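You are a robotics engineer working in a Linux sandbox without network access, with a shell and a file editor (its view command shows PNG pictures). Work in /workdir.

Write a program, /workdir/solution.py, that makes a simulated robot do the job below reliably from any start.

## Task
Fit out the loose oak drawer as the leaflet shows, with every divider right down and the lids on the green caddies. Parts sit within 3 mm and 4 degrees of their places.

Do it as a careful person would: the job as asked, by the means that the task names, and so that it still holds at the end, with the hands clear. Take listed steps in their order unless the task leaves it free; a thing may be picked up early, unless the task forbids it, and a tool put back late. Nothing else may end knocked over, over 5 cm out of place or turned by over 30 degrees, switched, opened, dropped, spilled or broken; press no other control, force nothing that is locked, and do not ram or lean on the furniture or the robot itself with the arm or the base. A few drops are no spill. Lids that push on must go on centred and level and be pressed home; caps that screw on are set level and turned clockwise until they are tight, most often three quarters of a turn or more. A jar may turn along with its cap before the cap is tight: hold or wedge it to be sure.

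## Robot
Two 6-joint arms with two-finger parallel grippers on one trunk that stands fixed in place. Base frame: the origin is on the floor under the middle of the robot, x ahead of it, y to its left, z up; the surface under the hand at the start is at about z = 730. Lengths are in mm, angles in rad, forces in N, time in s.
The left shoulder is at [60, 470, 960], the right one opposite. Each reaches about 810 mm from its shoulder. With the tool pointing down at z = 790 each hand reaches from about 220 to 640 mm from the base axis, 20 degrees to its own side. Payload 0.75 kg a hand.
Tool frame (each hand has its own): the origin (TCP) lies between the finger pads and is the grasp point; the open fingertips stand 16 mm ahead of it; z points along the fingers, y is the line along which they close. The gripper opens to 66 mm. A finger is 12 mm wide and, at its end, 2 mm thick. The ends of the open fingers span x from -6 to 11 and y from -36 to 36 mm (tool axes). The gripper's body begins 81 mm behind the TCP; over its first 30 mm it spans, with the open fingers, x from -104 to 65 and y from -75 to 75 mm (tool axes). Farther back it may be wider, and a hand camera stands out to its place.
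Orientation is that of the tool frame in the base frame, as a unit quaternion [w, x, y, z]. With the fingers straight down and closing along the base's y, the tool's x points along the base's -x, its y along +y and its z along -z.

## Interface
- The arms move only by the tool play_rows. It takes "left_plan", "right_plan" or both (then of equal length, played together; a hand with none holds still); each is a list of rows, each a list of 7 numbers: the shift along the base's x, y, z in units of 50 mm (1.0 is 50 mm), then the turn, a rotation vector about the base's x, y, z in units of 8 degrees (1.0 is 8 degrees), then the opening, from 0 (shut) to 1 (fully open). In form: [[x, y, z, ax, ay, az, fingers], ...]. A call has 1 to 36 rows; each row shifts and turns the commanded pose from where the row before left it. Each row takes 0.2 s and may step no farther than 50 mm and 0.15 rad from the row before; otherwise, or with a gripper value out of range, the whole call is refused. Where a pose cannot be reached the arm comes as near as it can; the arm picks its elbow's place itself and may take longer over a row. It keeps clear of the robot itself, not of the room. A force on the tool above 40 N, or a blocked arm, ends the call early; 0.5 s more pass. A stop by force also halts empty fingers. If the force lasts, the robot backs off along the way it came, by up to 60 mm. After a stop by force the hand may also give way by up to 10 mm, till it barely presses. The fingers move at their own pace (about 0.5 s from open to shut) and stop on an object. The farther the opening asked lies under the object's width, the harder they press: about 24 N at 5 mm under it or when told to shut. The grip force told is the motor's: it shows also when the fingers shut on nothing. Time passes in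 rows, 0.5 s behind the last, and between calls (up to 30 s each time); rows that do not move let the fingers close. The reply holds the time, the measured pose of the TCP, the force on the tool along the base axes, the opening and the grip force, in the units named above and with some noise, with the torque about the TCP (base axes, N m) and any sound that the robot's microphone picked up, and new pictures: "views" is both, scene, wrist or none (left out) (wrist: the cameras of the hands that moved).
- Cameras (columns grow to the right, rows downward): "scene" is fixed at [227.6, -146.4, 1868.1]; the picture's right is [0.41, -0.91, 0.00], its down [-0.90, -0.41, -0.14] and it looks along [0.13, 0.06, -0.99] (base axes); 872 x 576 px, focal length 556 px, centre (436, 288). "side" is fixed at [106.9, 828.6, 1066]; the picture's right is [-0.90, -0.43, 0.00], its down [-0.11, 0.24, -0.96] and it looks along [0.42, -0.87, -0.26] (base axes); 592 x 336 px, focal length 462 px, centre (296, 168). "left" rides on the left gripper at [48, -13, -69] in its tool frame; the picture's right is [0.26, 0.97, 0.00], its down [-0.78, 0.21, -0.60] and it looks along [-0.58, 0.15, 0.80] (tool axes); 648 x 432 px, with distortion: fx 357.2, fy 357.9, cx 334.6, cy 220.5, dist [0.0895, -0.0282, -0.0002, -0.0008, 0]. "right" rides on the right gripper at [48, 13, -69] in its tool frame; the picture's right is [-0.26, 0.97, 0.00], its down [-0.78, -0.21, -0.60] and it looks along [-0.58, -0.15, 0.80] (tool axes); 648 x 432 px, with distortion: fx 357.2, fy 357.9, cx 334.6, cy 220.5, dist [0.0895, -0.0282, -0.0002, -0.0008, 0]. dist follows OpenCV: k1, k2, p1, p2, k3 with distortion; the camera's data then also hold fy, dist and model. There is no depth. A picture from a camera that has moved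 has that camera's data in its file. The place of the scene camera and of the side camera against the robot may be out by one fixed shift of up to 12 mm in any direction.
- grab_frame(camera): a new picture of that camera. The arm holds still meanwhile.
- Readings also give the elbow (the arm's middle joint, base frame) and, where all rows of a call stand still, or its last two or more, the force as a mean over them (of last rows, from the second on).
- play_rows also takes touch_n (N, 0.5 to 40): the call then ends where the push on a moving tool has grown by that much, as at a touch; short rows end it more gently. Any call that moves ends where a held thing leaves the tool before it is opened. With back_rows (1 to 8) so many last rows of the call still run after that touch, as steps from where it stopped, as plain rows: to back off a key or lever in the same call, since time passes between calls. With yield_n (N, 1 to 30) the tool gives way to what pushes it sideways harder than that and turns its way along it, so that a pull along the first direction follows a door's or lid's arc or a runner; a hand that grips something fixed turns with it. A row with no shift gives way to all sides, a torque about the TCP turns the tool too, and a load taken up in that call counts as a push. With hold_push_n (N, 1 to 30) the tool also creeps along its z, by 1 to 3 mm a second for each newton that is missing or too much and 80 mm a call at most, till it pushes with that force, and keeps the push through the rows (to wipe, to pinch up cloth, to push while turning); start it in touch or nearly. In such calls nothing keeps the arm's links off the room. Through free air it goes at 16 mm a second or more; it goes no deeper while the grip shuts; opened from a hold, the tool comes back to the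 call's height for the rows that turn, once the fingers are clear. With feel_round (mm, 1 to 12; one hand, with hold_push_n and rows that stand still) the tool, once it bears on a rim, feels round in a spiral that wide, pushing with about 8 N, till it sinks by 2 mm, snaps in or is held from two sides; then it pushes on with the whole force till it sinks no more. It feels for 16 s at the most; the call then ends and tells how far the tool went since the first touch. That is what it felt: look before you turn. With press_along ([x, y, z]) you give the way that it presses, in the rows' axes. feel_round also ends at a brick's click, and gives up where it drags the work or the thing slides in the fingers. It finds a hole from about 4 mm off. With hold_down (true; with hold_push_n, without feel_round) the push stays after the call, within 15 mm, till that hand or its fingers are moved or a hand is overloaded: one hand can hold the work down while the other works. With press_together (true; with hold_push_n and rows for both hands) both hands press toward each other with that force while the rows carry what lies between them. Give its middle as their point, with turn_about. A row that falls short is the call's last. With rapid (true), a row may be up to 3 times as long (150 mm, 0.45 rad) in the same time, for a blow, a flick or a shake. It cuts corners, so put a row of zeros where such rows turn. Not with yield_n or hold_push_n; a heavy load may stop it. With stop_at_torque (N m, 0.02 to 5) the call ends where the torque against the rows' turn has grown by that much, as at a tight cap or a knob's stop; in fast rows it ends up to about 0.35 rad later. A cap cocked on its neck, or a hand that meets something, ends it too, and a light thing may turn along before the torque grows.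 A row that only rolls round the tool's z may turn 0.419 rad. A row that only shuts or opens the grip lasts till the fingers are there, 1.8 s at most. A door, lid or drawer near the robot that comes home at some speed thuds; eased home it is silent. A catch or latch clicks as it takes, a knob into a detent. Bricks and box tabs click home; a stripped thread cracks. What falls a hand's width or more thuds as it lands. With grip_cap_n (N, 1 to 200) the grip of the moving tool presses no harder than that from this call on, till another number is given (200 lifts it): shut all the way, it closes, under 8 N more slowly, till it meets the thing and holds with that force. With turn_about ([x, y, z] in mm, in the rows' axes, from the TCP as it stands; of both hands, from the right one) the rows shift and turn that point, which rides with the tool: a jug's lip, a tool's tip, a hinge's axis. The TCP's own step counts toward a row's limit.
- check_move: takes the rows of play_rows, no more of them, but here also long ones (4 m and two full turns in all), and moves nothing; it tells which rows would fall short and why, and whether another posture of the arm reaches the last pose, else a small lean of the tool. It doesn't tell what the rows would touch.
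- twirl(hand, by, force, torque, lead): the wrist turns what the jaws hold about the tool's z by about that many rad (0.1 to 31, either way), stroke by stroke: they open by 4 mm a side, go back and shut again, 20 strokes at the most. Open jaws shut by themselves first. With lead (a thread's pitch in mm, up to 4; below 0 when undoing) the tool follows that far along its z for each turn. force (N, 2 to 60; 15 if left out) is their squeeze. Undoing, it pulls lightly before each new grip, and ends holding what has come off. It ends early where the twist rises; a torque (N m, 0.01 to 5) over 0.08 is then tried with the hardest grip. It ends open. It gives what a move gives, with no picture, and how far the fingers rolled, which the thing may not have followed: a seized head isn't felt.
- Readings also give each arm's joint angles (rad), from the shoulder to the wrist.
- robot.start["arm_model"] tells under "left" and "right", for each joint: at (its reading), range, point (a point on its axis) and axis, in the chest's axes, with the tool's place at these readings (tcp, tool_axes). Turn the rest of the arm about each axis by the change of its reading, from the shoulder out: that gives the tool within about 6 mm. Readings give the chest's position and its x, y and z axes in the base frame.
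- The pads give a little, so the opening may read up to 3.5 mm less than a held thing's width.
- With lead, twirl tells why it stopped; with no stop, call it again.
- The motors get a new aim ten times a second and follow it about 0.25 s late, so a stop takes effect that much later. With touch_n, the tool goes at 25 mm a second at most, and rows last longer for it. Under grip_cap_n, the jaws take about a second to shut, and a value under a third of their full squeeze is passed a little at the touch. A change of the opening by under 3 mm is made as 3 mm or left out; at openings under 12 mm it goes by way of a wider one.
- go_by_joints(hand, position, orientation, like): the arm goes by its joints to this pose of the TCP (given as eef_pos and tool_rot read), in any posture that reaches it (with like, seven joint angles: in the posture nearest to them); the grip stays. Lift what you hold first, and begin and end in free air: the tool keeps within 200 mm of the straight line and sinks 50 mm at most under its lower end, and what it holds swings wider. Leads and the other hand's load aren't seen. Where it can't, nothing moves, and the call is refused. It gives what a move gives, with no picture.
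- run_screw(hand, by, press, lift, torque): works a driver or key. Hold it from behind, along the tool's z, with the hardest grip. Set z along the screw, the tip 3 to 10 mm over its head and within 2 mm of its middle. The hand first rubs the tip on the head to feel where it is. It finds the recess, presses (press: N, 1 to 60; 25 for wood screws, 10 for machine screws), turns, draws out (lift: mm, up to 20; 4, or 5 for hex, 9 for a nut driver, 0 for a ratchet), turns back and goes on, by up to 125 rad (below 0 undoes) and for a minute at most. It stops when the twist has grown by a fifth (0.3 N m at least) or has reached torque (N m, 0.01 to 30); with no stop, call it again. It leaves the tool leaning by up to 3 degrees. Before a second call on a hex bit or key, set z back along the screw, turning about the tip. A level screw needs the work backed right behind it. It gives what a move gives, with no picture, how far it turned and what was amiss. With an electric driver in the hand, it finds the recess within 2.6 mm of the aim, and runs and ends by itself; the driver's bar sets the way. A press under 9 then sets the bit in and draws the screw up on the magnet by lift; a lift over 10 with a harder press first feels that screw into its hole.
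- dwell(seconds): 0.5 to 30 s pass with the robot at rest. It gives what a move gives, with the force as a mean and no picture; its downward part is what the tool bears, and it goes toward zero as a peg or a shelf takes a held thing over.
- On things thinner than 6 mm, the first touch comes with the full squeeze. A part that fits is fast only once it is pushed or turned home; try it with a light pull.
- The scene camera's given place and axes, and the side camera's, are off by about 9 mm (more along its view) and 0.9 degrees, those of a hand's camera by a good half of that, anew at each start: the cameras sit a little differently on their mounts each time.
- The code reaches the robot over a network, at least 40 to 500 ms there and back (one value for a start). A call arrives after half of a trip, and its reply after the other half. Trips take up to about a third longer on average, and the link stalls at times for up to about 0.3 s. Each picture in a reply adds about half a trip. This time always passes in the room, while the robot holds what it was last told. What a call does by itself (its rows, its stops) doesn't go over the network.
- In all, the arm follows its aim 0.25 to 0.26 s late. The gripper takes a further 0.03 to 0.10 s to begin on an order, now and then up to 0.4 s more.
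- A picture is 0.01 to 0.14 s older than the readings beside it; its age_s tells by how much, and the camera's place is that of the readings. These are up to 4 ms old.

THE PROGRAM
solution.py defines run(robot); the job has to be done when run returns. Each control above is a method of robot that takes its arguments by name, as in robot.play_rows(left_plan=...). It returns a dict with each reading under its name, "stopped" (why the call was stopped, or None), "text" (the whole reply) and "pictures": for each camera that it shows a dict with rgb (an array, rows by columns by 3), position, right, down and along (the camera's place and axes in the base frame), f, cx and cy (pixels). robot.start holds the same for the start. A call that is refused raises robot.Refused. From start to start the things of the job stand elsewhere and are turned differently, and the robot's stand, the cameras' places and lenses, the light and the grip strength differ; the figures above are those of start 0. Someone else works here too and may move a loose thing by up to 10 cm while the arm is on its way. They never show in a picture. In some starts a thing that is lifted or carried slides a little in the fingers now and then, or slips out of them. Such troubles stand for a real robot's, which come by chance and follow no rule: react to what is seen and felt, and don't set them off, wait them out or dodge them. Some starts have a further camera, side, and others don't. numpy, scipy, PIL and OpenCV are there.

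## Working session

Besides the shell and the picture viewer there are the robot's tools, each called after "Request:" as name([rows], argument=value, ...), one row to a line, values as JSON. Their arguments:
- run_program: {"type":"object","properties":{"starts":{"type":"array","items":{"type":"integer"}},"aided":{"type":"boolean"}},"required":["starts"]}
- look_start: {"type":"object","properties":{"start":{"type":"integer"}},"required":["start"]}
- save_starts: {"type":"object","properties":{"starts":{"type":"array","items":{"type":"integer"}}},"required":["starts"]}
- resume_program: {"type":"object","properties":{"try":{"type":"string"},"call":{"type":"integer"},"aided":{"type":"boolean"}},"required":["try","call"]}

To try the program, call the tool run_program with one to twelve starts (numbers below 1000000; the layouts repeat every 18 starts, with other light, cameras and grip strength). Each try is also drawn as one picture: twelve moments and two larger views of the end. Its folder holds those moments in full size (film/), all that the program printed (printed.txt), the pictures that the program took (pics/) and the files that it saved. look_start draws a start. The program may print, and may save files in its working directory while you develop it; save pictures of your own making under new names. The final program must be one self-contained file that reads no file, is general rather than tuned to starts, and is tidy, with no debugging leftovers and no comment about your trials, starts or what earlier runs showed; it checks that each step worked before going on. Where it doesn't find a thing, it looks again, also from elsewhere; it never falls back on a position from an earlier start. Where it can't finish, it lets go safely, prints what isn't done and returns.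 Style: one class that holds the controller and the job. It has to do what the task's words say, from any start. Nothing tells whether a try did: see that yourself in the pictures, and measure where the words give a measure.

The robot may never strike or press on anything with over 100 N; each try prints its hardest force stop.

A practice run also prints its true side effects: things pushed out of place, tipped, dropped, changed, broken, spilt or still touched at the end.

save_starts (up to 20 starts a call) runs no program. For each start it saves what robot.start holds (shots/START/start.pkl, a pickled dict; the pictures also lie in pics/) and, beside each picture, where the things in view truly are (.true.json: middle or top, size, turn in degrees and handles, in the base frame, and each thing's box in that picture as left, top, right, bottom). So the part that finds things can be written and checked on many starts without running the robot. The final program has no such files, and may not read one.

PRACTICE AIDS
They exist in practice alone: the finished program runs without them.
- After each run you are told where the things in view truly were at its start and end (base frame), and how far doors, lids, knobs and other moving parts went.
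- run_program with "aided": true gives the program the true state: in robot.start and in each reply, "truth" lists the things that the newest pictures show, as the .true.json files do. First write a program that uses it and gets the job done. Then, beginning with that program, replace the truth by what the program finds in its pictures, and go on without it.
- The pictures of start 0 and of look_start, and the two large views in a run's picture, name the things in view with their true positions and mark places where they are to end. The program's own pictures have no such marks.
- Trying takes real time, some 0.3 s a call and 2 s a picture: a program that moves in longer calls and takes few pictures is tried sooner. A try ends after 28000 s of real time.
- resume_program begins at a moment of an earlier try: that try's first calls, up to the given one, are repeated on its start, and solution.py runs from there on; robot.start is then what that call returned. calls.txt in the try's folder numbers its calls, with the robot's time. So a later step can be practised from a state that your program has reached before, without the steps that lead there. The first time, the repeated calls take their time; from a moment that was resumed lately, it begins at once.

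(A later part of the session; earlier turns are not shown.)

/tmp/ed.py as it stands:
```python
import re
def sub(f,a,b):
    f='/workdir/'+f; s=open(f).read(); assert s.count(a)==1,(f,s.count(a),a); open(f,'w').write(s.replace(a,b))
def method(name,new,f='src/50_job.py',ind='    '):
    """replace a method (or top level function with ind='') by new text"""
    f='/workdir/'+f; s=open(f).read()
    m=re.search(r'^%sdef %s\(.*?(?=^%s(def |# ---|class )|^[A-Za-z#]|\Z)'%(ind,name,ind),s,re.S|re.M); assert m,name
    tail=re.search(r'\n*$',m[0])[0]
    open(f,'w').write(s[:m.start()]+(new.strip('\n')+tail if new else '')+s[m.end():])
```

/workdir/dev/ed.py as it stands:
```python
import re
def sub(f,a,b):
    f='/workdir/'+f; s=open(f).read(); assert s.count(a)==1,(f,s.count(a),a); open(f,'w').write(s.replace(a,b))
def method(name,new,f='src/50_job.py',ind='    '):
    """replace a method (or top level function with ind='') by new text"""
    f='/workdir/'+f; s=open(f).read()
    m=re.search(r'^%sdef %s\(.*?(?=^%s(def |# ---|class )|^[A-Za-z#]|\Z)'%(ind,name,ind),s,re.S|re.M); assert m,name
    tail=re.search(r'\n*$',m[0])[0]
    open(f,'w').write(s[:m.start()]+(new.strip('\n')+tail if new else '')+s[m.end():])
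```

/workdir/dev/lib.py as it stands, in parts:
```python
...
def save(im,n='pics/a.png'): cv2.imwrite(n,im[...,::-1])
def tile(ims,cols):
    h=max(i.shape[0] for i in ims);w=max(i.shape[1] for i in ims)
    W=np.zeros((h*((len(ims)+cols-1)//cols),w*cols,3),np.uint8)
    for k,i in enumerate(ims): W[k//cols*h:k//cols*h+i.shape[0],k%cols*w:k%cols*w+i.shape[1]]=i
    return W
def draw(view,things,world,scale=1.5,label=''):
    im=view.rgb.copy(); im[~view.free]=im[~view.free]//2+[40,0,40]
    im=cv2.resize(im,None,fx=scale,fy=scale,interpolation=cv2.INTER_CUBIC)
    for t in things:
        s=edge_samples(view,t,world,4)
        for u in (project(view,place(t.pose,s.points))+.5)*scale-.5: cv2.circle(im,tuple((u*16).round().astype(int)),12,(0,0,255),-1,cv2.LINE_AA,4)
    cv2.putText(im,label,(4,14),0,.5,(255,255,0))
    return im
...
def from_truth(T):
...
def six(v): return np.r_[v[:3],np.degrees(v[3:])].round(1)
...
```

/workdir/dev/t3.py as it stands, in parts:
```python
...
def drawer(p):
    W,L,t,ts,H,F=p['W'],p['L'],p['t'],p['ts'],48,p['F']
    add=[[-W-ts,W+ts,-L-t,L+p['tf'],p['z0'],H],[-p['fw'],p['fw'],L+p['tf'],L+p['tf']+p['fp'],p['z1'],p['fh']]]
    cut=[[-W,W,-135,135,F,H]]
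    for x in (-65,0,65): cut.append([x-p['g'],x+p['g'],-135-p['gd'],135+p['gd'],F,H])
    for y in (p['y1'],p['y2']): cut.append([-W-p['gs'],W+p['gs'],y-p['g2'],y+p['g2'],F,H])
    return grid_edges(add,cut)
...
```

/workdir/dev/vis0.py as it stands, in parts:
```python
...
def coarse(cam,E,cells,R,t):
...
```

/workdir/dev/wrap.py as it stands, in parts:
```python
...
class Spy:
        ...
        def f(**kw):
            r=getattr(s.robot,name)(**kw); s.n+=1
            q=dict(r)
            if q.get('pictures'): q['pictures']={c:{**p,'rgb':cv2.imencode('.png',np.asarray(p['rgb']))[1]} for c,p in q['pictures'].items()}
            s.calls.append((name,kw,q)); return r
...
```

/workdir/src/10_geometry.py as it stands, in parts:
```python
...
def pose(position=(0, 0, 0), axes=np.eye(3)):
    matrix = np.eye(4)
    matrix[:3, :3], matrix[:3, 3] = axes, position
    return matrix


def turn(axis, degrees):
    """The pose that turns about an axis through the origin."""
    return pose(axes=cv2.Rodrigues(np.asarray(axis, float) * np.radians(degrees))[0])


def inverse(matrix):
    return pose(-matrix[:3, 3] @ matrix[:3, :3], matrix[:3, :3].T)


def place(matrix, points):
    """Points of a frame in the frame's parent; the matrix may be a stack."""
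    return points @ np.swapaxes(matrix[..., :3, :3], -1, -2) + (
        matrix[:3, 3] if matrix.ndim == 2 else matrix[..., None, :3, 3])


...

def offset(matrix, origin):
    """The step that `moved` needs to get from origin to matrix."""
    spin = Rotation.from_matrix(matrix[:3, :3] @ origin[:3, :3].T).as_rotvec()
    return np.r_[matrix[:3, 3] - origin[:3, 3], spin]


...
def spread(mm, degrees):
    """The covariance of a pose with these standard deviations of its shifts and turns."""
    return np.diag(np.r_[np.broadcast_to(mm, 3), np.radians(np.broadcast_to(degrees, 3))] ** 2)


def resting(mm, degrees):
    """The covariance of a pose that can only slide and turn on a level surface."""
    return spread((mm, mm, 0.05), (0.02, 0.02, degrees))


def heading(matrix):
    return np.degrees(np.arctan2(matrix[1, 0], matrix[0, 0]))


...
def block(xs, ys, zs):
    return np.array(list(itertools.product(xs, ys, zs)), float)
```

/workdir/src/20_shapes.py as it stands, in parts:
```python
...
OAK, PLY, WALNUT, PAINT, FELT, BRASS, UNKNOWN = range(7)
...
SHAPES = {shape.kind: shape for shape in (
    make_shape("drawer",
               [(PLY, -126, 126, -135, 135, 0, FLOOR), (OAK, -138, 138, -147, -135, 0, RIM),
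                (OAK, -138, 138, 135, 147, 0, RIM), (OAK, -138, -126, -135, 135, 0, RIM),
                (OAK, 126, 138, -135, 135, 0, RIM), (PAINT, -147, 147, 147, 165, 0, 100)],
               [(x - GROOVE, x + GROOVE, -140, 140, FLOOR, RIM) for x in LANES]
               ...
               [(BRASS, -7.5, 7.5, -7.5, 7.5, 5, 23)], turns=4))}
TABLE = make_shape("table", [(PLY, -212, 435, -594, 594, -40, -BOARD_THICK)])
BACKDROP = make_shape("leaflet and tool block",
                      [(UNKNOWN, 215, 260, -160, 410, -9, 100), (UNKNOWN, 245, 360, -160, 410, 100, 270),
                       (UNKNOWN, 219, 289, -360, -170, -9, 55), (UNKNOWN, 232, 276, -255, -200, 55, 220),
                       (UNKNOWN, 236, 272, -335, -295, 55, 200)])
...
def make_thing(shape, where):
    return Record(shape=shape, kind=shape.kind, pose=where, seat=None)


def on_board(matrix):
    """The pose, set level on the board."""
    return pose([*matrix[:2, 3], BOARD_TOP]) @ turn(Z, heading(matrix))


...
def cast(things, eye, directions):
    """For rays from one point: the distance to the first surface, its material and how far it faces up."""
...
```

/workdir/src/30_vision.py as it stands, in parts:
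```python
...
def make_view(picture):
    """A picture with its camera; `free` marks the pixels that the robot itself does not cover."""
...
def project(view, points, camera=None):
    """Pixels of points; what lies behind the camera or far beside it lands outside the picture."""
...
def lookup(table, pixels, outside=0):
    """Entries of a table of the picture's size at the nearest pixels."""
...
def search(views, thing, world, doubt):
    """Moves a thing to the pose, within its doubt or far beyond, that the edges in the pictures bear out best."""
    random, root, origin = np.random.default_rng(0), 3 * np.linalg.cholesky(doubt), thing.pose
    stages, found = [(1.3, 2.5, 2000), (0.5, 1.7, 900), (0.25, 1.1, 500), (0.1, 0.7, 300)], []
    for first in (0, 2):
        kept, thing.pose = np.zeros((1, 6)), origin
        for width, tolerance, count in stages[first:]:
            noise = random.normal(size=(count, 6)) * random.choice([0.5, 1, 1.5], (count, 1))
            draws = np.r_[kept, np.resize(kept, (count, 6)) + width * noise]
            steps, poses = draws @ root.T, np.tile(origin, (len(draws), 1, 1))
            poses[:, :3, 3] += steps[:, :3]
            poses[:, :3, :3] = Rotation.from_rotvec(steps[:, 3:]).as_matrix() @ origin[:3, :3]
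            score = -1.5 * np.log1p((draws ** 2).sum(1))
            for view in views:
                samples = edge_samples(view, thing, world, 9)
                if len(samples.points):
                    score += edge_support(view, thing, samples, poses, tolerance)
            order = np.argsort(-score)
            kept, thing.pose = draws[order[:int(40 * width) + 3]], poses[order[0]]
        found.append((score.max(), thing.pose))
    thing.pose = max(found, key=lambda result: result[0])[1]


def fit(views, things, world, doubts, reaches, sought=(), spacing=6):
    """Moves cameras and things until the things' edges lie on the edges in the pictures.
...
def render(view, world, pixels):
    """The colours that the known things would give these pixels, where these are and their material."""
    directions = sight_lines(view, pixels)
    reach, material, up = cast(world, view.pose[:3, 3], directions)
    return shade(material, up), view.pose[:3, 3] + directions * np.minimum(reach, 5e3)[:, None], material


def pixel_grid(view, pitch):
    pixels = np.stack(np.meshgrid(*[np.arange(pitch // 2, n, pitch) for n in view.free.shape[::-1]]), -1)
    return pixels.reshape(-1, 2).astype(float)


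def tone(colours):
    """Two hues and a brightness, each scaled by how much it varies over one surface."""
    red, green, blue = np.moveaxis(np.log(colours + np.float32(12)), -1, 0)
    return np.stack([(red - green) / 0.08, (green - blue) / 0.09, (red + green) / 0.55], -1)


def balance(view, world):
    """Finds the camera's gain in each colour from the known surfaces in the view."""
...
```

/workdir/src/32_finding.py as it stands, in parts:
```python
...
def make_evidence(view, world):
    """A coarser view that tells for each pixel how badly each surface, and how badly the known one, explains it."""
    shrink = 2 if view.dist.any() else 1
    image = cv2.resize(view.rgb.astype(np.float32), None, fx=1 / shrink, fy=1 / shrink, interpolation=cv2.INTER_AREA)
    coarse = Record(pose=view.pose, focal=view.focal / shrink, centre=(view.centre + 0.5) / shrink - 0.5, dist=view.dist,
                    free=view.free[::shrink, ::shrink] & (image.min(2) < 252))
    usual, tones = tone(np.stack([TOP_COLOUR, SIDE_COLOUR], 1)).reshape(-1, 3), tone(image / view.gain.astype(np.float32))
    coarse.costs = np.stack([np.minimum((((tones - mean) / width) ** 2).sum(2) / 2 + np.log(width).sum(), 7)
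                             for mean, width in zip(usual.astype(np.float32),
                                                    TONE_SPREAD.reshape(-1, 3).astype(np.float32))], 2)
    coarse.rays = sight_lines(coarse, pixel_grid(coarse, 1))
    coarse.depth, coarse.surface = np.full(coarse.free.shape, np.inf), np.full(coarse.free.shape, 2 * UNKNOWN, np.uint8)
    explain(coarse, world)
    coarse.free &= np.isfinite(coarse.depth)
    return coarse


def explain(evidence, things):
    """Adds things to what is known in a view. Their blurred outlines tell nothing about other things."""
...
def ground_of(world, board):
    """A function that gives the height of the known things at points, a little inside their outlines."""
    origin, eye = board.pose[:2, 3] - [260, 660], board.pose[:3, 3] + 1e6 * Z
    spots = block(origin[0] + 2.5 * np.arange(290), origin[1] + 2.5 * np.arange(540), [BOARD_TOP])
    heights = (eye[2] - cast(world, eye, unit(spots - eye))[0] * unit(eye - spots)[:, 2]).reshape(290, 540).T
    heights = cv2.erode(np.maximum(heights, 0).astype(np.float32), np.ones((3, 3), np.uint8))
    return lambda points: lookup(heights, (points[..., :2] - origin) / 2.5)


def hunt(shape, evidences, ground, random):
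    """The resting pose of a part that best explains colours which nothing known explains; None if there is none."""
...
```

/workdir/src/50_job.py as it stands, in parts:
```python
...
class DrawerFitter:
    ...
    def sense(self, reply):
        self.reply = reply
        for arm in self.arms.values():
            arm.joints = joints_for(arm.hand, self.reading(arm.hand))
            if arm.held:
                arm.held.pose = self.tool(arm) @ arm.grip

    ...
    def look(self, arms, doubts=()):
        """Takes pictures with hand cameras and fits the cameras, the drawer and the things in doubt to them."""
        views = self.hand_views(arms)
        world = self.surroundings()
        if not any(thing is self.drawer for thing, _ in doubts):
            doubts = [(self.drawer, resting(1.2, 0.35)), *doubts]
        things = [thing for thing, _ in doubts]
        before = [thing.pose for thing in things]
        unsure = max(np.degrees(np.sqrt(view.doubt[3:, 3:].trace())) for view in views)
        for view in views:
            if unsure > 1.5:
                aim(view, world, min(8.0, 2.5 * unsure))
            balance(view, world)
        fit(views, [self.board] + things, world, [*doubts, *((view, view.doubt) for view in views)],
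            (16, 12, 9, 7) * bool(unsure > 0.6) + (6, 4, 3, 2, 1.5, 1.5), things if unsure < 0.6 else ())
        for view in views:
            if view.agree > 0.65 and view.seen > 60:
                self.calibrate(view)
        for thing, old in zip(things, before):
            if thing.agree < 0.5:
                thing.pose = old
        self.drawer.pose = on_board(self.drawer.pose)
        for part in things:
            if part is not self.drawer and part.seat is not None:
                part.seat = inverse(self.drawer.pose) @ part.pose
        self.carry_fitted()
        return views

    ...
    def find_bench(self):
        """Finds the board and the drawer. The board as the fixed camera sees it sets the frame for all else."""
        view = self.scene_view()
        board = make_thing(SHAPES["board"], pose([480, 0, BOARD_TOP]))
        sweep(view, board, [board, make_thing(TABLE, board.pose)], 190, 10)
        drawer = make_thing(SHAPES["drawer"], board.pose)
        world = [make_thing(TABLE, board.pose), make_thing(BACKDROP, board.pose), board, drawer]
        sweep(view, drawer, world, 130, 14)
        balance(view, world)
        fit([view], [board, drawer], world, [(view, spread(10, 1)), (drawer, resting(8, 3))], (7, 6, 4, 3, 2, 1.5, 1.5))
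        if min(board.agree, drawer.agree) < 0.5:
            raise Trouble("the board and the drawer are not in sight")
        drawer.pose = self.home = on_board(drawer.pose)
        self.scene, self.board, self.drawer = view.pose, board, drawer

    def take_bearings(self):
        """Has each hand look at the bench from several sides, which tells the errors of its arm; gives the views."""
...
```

```bash
cd /workdir; for s in 18 22 31 35; do cut -c1-150 runs/022_start$s/out.txt | grep -v '^\[.*\]  look.*XX' | awk 'NR<=1||/look/||/left [0-9]|right [0-9]|end/' | sed 's/ \+/ /g' ; done | head -90
```

```text
[3 t9] bench 0.9053658054021727 0.8504323544658651 [484. -79.2 739. 0. 0. 0. ]
[5 t18] look#1 left agree 0.72/418 cam [ 5.1 10.1 10.5 -1.9 2.3 2.6] drawer 0.75/313 [ 0.1 0.2 -0. ]
[7 t22] look#2 left agree 0.82/351 cam [ 4.6 -3. -0.2 0.1 0.1 0.1] drawer 0.90/29 [0. 0. 0.1]
[9 t27] look#3 left agree 0.83/290 cam [-4.2 1.3 0.1 -0. 0. -0.3] drawer 0.87/104 [ 0.1 -0.2 -0.1]
[11 t32] look#4 left agree 0.81/247 cam [-0.7 -0.4 -0.7 -0.1 0.1 0. ] drawer 0.00/0 [0. 0. 0.]
[13 t39] look#5 left agree 0.96/337 cam [ 2. 1.6 -0.1 0. 0.3 -0.1] drawer 0.99/237 [-0.3 -0.2 0. ]
[15 t44] look#6 left agree 0.71/383 cam [-0.7 0.1 -0.7 0. 0. -0. ] drawer 1.00/11 [-0.2 0.3 0.1]
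[18 t55] look#7 right agree 0.94/334 cam [ 9.5 5.1 -2.8 0.7 -0.4 1.3] drawer 0.93/329 [0. 0.1 0. ]
[20 t60] look#8 right agree 0.93/161 cam [-5.2 1.4 -0.6 -0. -0.1 0. ] drawer 1.00/38 [-0. -0.1 -0. ]
[22 t65] look#9 right agree 0.87/461 cam [ 0.8 0.6 0.8 -0.1 0.1 -0. ] drawer 0.91/368 [ 0.5 0.4 -0.1]
[24 t70] look#10 right agree 0.87/319 cam [ 0.3 1.1 0.8 -0.2 0. -0.2] drawer 0.95/194 [-0.2 0.3 0.1]
[26 t75] look#11 right agree 0.88/168 cam [-0.2 -0. 0.4 -0.1 -0. 0. ] drawer 0.62/11 [ 0. 0.6 -0. ]
[28 t82] look#12 right agree 0.89/349 cam [-0.6 0. 0.1 -0.1 -0.1 -0. ] drawer 0.92/290 [ 0.2 -0.6 -0. ]
[30 t88] look#13 right agree 0.74/518 cam [ 0.2 0.8 -0.1 -0.1 0. -0. ] drawer 0.80/268 [ 0.1 1.3 -0.1]
[32 t94] left 6 [-0.9 -0. -0.3 2.8 0.4 1.6] [ 8.8 12.8 -0.6 4.5 -3.7 -6.6]
[32 t94] right 7 [ 0.1 -0.4 0.7 -0.1 -1.2 -1. ] [ 7.7 10.7 3.2 -0.7 -5.6 4.2]
[32 t94] end, real 73 s, cpu 6 s
[3 t9] bench 0.9066334489464457 0.9000784440989902 [523.5 -63.3 739. 0. 0. 0. ]
[5 t17] look#1 left agree 0.70/472 cam [ -0.2 -15.8 5. -0.3 2.7 0.6] drawer 0.73/406 [ 0.1 -0.5 0. ]
[7 t22] look#2 left agree 0.70/299 cam [-1.8 -3.7 -1. 0.3 0.2 -0. ] drawer 0.96/27 [0.3 0.1 0.1]
[9 t26] look#3 left agree 0.80/266 cam [ 1. -1.7 1.2 -0.2 -0.1 -0.1] drawer 0.93/103 [ 0.1 -0.1 -0.2]
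[11 t31] look#4 left agree 0.72/262 cam [-3. 0.8 -0.5 0. 0.1 -0.1] drawer 0.00/0 [0. 0. 0.]
[13 t38] look#5 left agree 0.95/380 cam [ 1.6 6.1 -0.9 -0.3 0.9 0. ] drawer 0.99/263 [-0.5 -0.2 0.1]
[15 t43] look#6 left agree 0.67/331 cam [-3.8 -1.3 -2.5 0.1 0.1 -0.2] drawer 0.95/19 [-0.2 0.2 0.1]
[18 t53] look#7 right agree 0.89/257 cam [-14.6 -27.9 6.6 1.1 -1.4 1.7] drawer 0.95/211 [ 0. 0.3 -0. ]
[20 t58] look#8 right agree 0.54/175 cam [-1. 1.3 -0.1 0.4 -0.3 0.2] drawer 0.45/40 [0. 0. 0.]
[22 t62] look#9 right agree 0.63/210 cam [-4.7 -0.2 -2.4 0.1 0.2 0.4] drawer 0.86/120 [0.2 0.3 0.1]
[24 t67] look#10 right agree 0.75/173 cam [ 2.9 0.6 3.2 0. 0. -0.1] drawer 0.00/0 [0. 0. 0.]
[26 t72] look#11 right agree 0.77/333 cam [ 3.5 -4.3 -1.2 0.1 -0.1 0. ] drawer 0.73/253 [-0.5 -0.1 0. ]
[28 t78] look#12 right agree 0.74/198 cam [-3.5 -1.6 1.6 -0.1 -0.1 -0.1] drawer 0.55/29 [ 0.1 -0.5 -0. ]
[30 t82] left 6 [-0.5 -0. -0.3 2.3 2.1 0.3] [ 4.9 -18.9 0.3 3.2 0. 1.7]
[30 t82] right 4 [-0.1 -0.2 0.2 -0.2 -1.6 -1.6] [ -7.4 -22.2 1.8 11.2 -1.8 -6.1]
[30 t82] end, real 64 s, cpu 5 s
[3 t10] bench 0.8581215240695131 0.8670869694463091 [472.1 -83.1 739. 0. 0. -0.3]
[5 t18] look#1 left agree 0.84/461 cam [ 2.1 17. 14.7 -3. 5.8 1.3] drawer 0.97/285 [ 0.1 0.5 -0.1]
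[7 t22] look#2 left agree 0.64/350 cam [-0.3 0.6 0.3 0. 0.7 0.3] drawer 1.00/24 [ 0. -0.2 0.1]
[9 t26] look#3 left agree 0.68/362 cam [-4.5 0.3 -0.7 0.7 0.2 0.6] drawer 0.86/109 [ 0.2 -0.2 -0.2]
[11 t31] look#4 left agree 0.82/249 cam [ 1.5 -0.4 -1.2 -0.1 0. -0.2] drawer 0.00/0 [0. 0. 0.]
[13 t38] look#5 left agree 0.86/355 cam [ 2.9 3.3 -0.3 0. -0.7 0.1] drawer 0.98/213 [-0.4 0.3 -0. ]
[15 t42] look#6 left agree 0.74/387 cam [ 0.4 -0.1 -1.2 -0.3 0.1 0. ] drawer 0.96/84 [-0.3 -0.2 0.1]
[18 t52] look#7 right agree 0.95/346 cam [-4. 5.6 3.6 1. 0.1 2.4] drawer 0.95/323 [ 0.4 -0. -0. ]
[20 t57] look#8 right agree 0.88/157 cam [-4. -1.4 -0.9 -0.1 -0.1 0.2] drawer 1.00/36 [-0. 0.1 -0. ]
[22 t62] look#9 right agree 0.88/577 cam [-1.1 -1.8 0.7 -0.2 -0.1 -0.1] drawer 0.94/369 [ 0. 0.5 -0. ]
[24 t66] look#10 right agree 0.93/316 cam [-3.4 -2. 0.6 -0.4 -0.1 -0.3] drawer 0.94/190 [0. 0.4 0.1]
[26 t71] look#11 right agree 0.94/200 cam [-0.8 -0.3 0.1 -0. -0. -0.1] drawer 0.93/28 [-0.2 -0.2 0. ]
[28 t77] look#12 right agree 0.90/481 cam [-0.8 -0.1 0.1 -0.1 -0.2 -0.1] drawer 0.96/315 [ 0. 0.2 -0. ]
[30 t81] look#13 right agree 0.90/425 cam [-0.4 -1.5 0.4 0.1 -0. -0.1] drawer 0.89/240 [0.2 0.2 0.1]
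[32 t86] left 5 [-1.8 -0.4 0.2 6.7 0.6 0. ] [ 3.3 14.7 0.3 1.3 0.9 -5.4]
[32 t86] right 7 [-0.5 0. -0.1 0.2 -0.8 -2.5] [-9. 9.2 0.8 -0.4 -1.1 -2.7]
[32 t86] end, real 69 s, cpu 6 s
[3 t10] bench 0.9797979797979798 0.878636182036188 [416.7 -31.7 739. 0. 0. 0. ]
[5 t17] look#1 left agree 0.45/369 cam [-15.5 -1.7 -13.5 -6.5 -3.2 -3.8] drawer 0.49/324 [0. 0. 0.]
[7 t23] look#2 left agree 0.25/308 cam [-18.8 0.8 20.1 -4.5 -2.1 -6.4] drawer 0.25/76 [0. 0. 0.]
[9 t30] look#3 left agree 0.68/558 cam [ -9.3 -26. 7.4 -1.1 -1.7 -3.1] drawer 0.68/449 [ 1.5 1.1 -0.1]
[11 t35] look#4 left agree 0.70/280 cam [-15. -22.8 -7.1 0.8 -2.3 -0.2] drawer 0.91/106 [-1.3 -1.7 0. ]
[13 t40] look#5 left agree 0.77/346 cam [ 5.6 -5.9 -2. 0.8 0.2 0.7] drawer 1.00/35 [ 0. -0.6 0. ]
[15 t46] look#6 left agree 0.84/409 cam [-7.2 -5.3 2.9 0.6 -0.6 0.2] drawer 0.98/216 [-0.4 5.4 0.1]
[17 t52] look#7 left agree 0.54/366 cam [ 1.4 -1.7 -0. -0.2 0.1 0.2] drawer 0.00/10 [0. 0. 0.]
[20 t62] look#8 right agree 0.90/311 cam [ -8.8 -43.9 2.5 -0.5 0.4 3.4] drawer 0.97/219 [ 0. -2.1 -0.1]
[22 t68] look#9 right agree 0.76/147 cam [ 0.9 -6.3 -2.3 -0.1 -0.6 0.2] drawer 0.00/0 [0. 0. 0.]
[24 t74] look#10 right agree 0.80/570 cam [ 3.1 -3.6 0.7 0.7 0.1 0.1] drawer 0.85/382 [ 0. -2.3 -0.1]
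[26 t80] look#11 right agree 0.81/197 cam [ 1.1 -1.7 -1.7 0. -0. -0.4] drawer 0.98/115 [0.1 0. 0.1]
[28 t85] look#12 right agree 0.92/151 cam [ 1. 0.9 0.7 -0. -0.2 0.1] drawer 1.00/30 [ 0.4 -1.2 -0. ]
[30 t92] look#13 right agree 0.93/428 cam [ 0.4 -0.5 -0.8 0.1 -0.1 0.1] drawer 0.92/376 [-0.3 0.1 0.1]
[32 t97] look#14 right agree 0.71/297 cam [ 2. -4.5 2.7 0.2 -0.1 0. ] drawer 0.85/124 [ 0.2 -0.6 0.1]
[34 t102] left 4 [-0.3 0.1 -1. -2.4 -0.3 -2.2] [-15.8 -45.8 -4.8 9.9 -2.5 -8.1]
[34 t102] right 7 [-0. 0.5 -0.4 -0.1 0.5 -3.1] [ -7.7 -42.5 -0.1 3.5 -2.3 -2.9]
[34 t102] end, real 83 s, cpu 8 s
```

```bash
cd /workdir; cat > dev/sv.py <<'E'
exec(open('dev/lib.py').read())
import time
def unpack(v):
    r=Record(**v); r.rgb=cv2.imdecode(v['png'],1); r.free=cv2.imdecode(v['free'],0)>0; r.image=cv2.GaussianBlur(r.rgb.astype(np.float32),(0,0),.6); r.gradients={}; return r
def load_survey(run):
    S=pickle.load(open(glob.glob(f'runs/*_start{run}/survey.pkl')[-1] if str(run).isdigit() else f'runs/{run}/survey.pkl','rb'))
    b=make_thing(SHAPES['board'],S['board']); d=make_thing(SHAPES['drawer'],S['drawer']); T=from_truth(S['truth'])
    M=b.pose@inverse([t for t in T if t.kind=='board'][0].pose)
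    for t in T:
        t.pose=M@t.pose
        if t.tilt>80: t.pose=t.pose@turn(X,90)
    return [unpack(v) for v in S['views']],[make_thing(TABLE,b.pose),make_thing(BACKDROP,b.pose),b,d],T
E
python3 - <<'E'
exec(open('dev/sv.py').read())
V,W,T=load_survey(35)
print(V[0].focal,V[0].pose[:3,3]); st=pickle.load(open('runs/022_start35/calls.pkl','rb'))[0]; print(st['pictures']['scene']['position'],six(offset(V[0].pose,make_view(st['pictures']['scene']).pose)))
ims=[draw(V[0],W[2:],W,1.3)]
ims.append(tile([cv2.resize(cv2.imread('runs/022_start35/v%03d.jpg'%k)[...,::-1],None,fx=.58,fy=.58) for k in (1,2,3,7)],2))
save(tile(ims,1))
E
```

```text
[791.3 791.3] [ 458.61   23.84 2222.94]
[ 463.7   45.3 2219.7] [ -5.1 -21.5   3.2   0.7  -0.3   0.1]
```

View /workdir/pics/a.png

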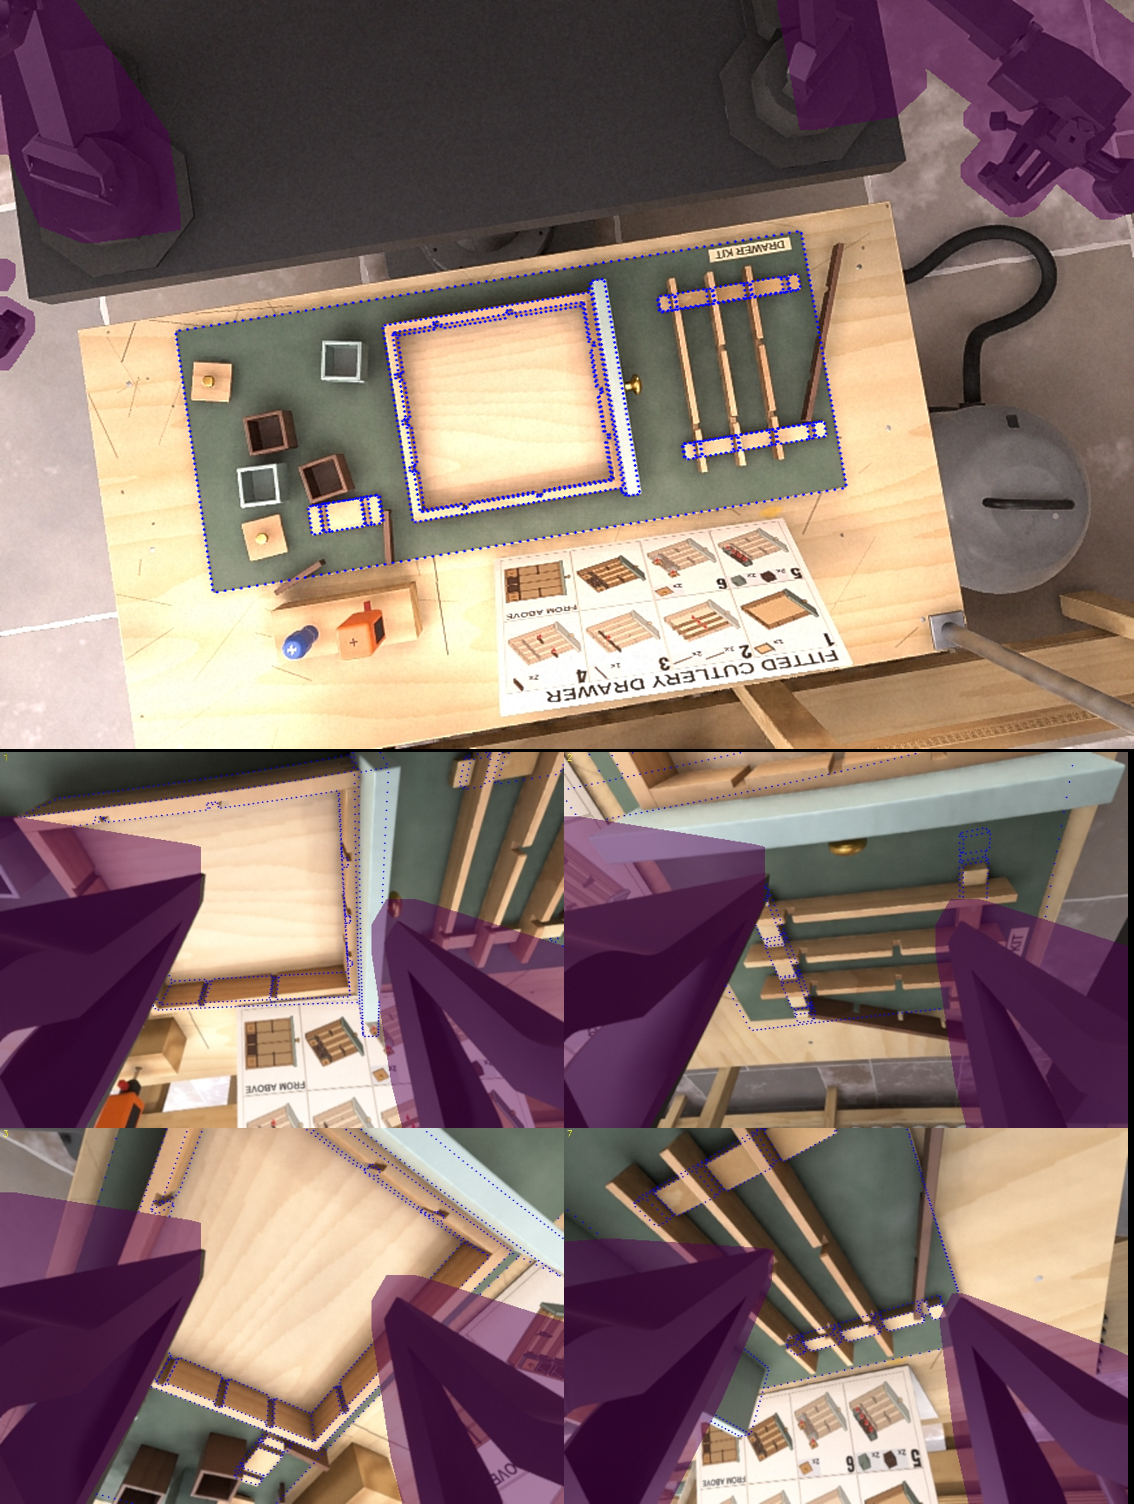

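```bash
cd /workdir; cat > /tmp/e.py <<'E'
exec(open('/workdir/dev/ed.py').read())
method('aim','''
def aim(view, world):
    """Moves a badly known camera until the known surfaces have the colours that the picture shows there."""
    random, root, origin = np.random.default_rng(0), np.linalg.cholesky(view.doubt), view.pose
    picture, pixels = tone(cv2.GaussianBlur(view.image, (0, 0), 1.5)), pixel_grid(view, 15)
    kept = np.zeros((1, 6))
    for width, count in ((1.2, 3000), (0.6, 1200), (0.35, 900), (0.2, 700), (0.1, 500), (0.05, 300)):
        colours, points, material = render(view, world, pixels)
        draws = np.r_[kept, np.resize(kept, (count, 6)) + width * random.normal(size=(count, 6))]
        cameras, costs = all_moved(origin, draws @ root.T), []
        for some in np.array_split(cameras, 6):
            spots = project(view, points[material != UNKNOWN], some)
            shown = lookup(view.free, spots)[..., None]
            gap = lookup(picture, spots) - tone(colours[material != UNKNOWN]).astype(np.float32)
            gap -= (gap * shown).sum(1, keepdims=True) / np.maximum(shown.sum(1, keepdims=True), 1)
            cost = (np.minimum((gap * gap).sum(2, keepdims=True), 9) * shown).sum((1, 2))
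            costs.append((cost + 400) / (shown.sum((1, 2)) + 60))
        order = np.argsort(np.concatenate(costs) + 0.004 * (draws ** 2).sum(1))
        kept, view.pose = draws[order[:int(25 * width) + 3]], cameras[order[0]]
''','src/30_vision.py','')
sub('src/30_vision.py','''            steps, poses = draws @ root.T, np.tile(origin, (len(draws), 1, 1))
            poses[:, :3, 3] += steps[:, :3]
            poses[:, :3, :3] = Rotation.from_rotvec(steps[:, 3:]).as_matrix() @ origin[:3, :3]
            score = -1.5 * np.log1p((draws ** 2).sum(1))
''','''            poses, score = all_moved(origin, draws @ root.T), -1.5 * np.log1p((draws ** 2).sum(1))
''')
sub('src/10_geometry.py','''def offset(matrix''','''def all_moved(matrix, steps):
    poses = np.tile(matrix, (len(steps), 1, 1))
    poses[:, :3, 3] += steps[:, :3]
    poses[:, :3, :3] = Rotation.from_rotvec(steps[:, 3:]).as_matrix() @ matrix[:3, :3]
    return poses


def offset(matrix''')
sub('src/50_job.py','aim(view, world, min(8.0, 2.5 * unsure))','aim(view, world)')
sub('src/50_job.py','''        fit([view], [board, drawer], world, [(view, spread(10, 1)), (drawer, resting(8, 3))], (7, 6, 4, 3, 2, 1.5, 1.5))
''','''        fit([view], [board, drawer], world, [(view, spread(10, 1)), (board, resting(40, 3)), (drawer, resting(40, 3))],
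            (7, 6, 4, 3, 2, 1.5, 1.5))
''')
sub('src/50_job.py','''        drawer.pose = self.home = on_board(drawer.pose)
''','''        board.pose, drawer.pose, self.home = on_board(board.pose), on_board(drawer.pose), on_board(drawer.pose)
''')
E
python3 /tmp/e.py
cat > dev/rp.py <<'E'
# picture-only replay: the current code looks at the recorded pictures of a run, without moving
exec(open('dev/sv.py').read())
exec(open('dev/wrap.py').read().split('def run(robot)')[0])
class Stub:
    def __init__(s,run):
        s.start,calls=pickle.load(open(glob.glob(f'runs/*_start{run}/calls.pkl')[-1] if str(run).isdigit() else f'runs/{run}/calls.pkl','rb')); s.n=0
        s.q=[r for _,_,r in calls if r.get('pictures')]; s.last=[]; prev=s.start
        for _,_,r in calls:
            if r.get('pictures'): s.last.append(prev)
            if 'left_eef_pos' in r: prev=r
    def nxt(s,**kw):
        r=dict(s.q[s.n]); s.n+=1; r['pictures']={c:{**p,'rgb':cv2.imdecode(p['rgb'],1)} for c,p in r['pictures'].items()}; return r
    play_rows=grab_frame=nxt
class Still(Dev):
    def park(s,arm): s.sense(s.robot.last[s.robot.n]) if s.robot.n<len(s.robot.q) else None
    def viewpoints(s,*a,**k): return []
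    def go_to_first(s,arm,o): return s.robot.n<len(s.robot.q) and arm.hand in s.robot.q[s.robot.n]['pictures']
def still(run):
    d=Still(Stub(run)); d.out=sys.stdout; os.makedirs(f'/tmp/still{run}',exist_ok=True); return d
E
cat > dev/t33.py <<'E'
exec(open('dev/rp.py').read())
for run in sys.argv[1:]:
    os.chdir('/workdir'); d=still(run); os.chdir(f'/tmp/still{run}'); d.out=open('out.txt','w'); t=time.time()
    d.find_bench(); b=[t for t in from_truth(d.robot.start['truth']) if t.kind=='board'][0]
    V=d.take_bearings(); print(run,six(offset(d.board.pose,b.pose))[[0,1,5]],' '.join('%.2f(%.0f)'%(v.agree,np.linalg.norm(offset(v.pose,v.expected)[:3])) for v in V),'%.0fs'%(time.time()-t))
    print('    ',[(a.looks,a.errors[6:9]) for a in d.arms.values()])
E
timeout 500 python3 dev/t33.py 18 22 31 35
```

```text
18 [ 6.6  8.2 -0. ] 0.72(13) 0.82(5) 0.83(4) 0.81(1) 0.96(2) 0.70(1) 0.94(8) 0.93(5) 0.87(1) 0.87(1) 0.87(0) 0.89(1) 0.75(1) 5s
     [(6, array([ 6.5, 10.3, -0.6])), (7, array([5.3, 8.1, 3.2]))]
22 [ 4.7 -3.7 -0.1] 0.70(9) 0.71(4) 0.80(2) 0.72(3) 0.95(7) 0.67(5) 0.89(14) 0.55(3) 0.61(6) 0.75(5) 0.77(5) 0.75(5) 4s
     [(6, array([12. ,  1.5,  0.3])), (4, array([-1.8, -2.2,  1.9]))]
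31 [ 4.1  1.5 -0.1] 0.84(20) 0.63(1) 0.67(5) 0.82(2) 0.86(4) 0.75(1) 0.95(5) 0.88(3) 0.89(1) 0.93(4) 0.94(1) 0.90(1) 0.90(2) 5s
     [(5, array([7.7, 7.6, 0.4])), (7, array([-0.4,  2.1,  0.8]))]
35 [ -0.8 -14.4  -0.1] 0.70(22) 0.59(11) 0.80(7) 0.64(3) 0.75(6) 0.87(2) 0.56(2) 0.97(22) 0.57(11) 0.80(3) 0.85(1) 0.93(3) 0.94(1) 0.68(1) 7s
     [(4, array([ -3.8, -15.2,   2.7])), (6, array([  3. , -13.7,   1.2]))]
```

```bash
cd /workdir; cat > /tmp/e.py <<'E'
exec(open('/workdir/dev/ed.py').read())
sub('src/20_shapes.py','(PLY, -212, 435, -594, 594,','(PLY, -212, 340, -594, 594,')
sub('src/32_finding.py','    coarse.free &= np.isfinite(coarse.depth)\n','    coarse.free &= coarse.surface < 2 * UNKNOWN\n')
sub('src/32_finding.py','''    heights = (eye[2] - cast(world, eye''','''    world = [thing for thing in world if thing.shape is not BACKDROP]
    heights = (eye[2] - cast(world, eye''')
E
python3 /tmp/e.py
cat >> dev/sv.py <<'E'
def judge(found,T,tol=6,kinds=False):
    out=[]
    for f in found:
        same=[t for t in T if t.shape.bounds.tolist()==f.shape.bounds.tolist() and t.shape.materials[0]==f.shape.materials[0]]
        t=min(same,key=lambda t:np.linalg.norm(t.pose[:3,3]-f.pose[:3,3])); e=np.linalg.norm(t.pose[:3,3]-f.pose[:3,3])
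        tl=np.degrees(np.arccos(np.clip(f.pose[2,2],-1,1))); ya=(heading(f.pose)-heading(t.pose)); p=90 if 'div' not in f.kind else 360 if kinds and f.kind!='long divider' else 180; ya=(ya+p/2)%p-p/2
        tt=t.tilt
        if 'div' in f.kind and not kinds: tl=min(tl,180-tl); tt=min(tt,180-tt)
        ok=e<tol and abs(ya)<tol+1 and abs(tl-tt)<1.6*tol and (not kinds or t.kind==f.kind)
        q='%.1f'%(f.support/f.shown)+('/%.2f'%f.agree if hasattr(f,'agree') else '')
        out.append(q if ok else '<%s e%.0f y%.0f t%.0f/%d q%s/%d>'%(f.kind[:7],e,ya,tl,t.tilt,q,f.shown))
    return ' '.join(out)
KINDS=['lane divider']*3+['long divider']+['green caddy']*2+['walnut caddy']*2+['lid']*2+['short divider']*2
E
cat > dev/t34.py <<'E'
exec(open('dev/sv.py').read())
ims=[]
for s in sys.argv[1:]:
    V,world,T=load_survey(s); v=V[0]; b,d=world[2:]; balance(v,world)
    t1=time.time(); ev=[make_evidence(v,world)]; rnd=np.random.default_rng(0); found=[]
    for k in KINDS:
        f=hunt(SHAPES[k],ev,ground_of(world,b),rnd)
        if f is not None: found.append(f)
        if f is not None and f.support>.8*f.shown: world.append(f); explain(ev[0],[f])
    print(s,'%.0fs'%(time.time()-t1),judge(found,T))
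    uv=project(v,place(b.pose,block((-230,300),(-600,600),[0])))*1.5; (x0,y0),(x1,y1)=uv.min(0).clip(0).astype(int),uv.max(0).astype(int)
    ims.append(draw(v,found,world,1.5)[y0:y1,x0:x1]); v.gradients={}
save(tile(ims[:4],2))
E
timeout 500 python3 dev/t34.py 18 22 31 35
```

```text
18 9s 4.0 3.8 4.2 4.3 3.9 <green c e105 y-21 t180/0 q2.9/5782> <walnut  e81 y-38 t168/0 q3.5/4856> <walnut  e195 y-5 t180/0 q2.7/6926> <lid e62 y5 t0/0 q3.3/3041> <lid e70 y-17 t0/0 q2.4/3385> 4.0 <short d e265 y-2 t74/0 q2.9/1904>
22 9s 4.2 4.2 4.3 <long di e8 y0 t0/0 q4.2/4294> 3.2 <green c e90 y-11 t180/0 q2.0/6419> <walnut  e5 y-12 t180/0 q3.4/5808> <walnut  e124 y21 t169/0 q2.5/6422> 4.7 <lid e75 y-2 t0/0 q2.7/3312> 4.0 <short d e243 y1 t72/0 q3.1/1915>
31 10s 4.1 4.0 <lane di e134 y-3 t37/0 q2.6/8992> <long di e54 y-2 t71/90 q3.5/6697> <green c e141 y20 t180/0 q2.8/4381> <green c e85 y5 t155/0 q2.8/5403> <walnut  e4 y-9 t180/0 q3.5/5700> <walnut  e216 y-10 t158/0 q3.1/6078> <lid e84 y-0 t0/0 q3.3/3009> <lid e79 y-11 t37/0 q3.6/3305> <short d e7 y2 t26/56 q4.7/1795> 4.2
35 10s <lane di e48 y-0 t0/0 q3.7/4821> 3.2 <lane di e29 y2 t14/0 q3.7/3729> <long di e8 y0 t2/0 q4.3/3960> <green c e285 y25 t109/0 q4.4/7691> <green c e247 y16 t133/0 q4.2/7455> <walnut  e1 y3 t180/0 q4.1/5458> 4.4 <lid e2 y7 t0/0 q4.6/2842> <lid e18 y8 t180/0 q3.9/3461> 4.1 3.4
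```

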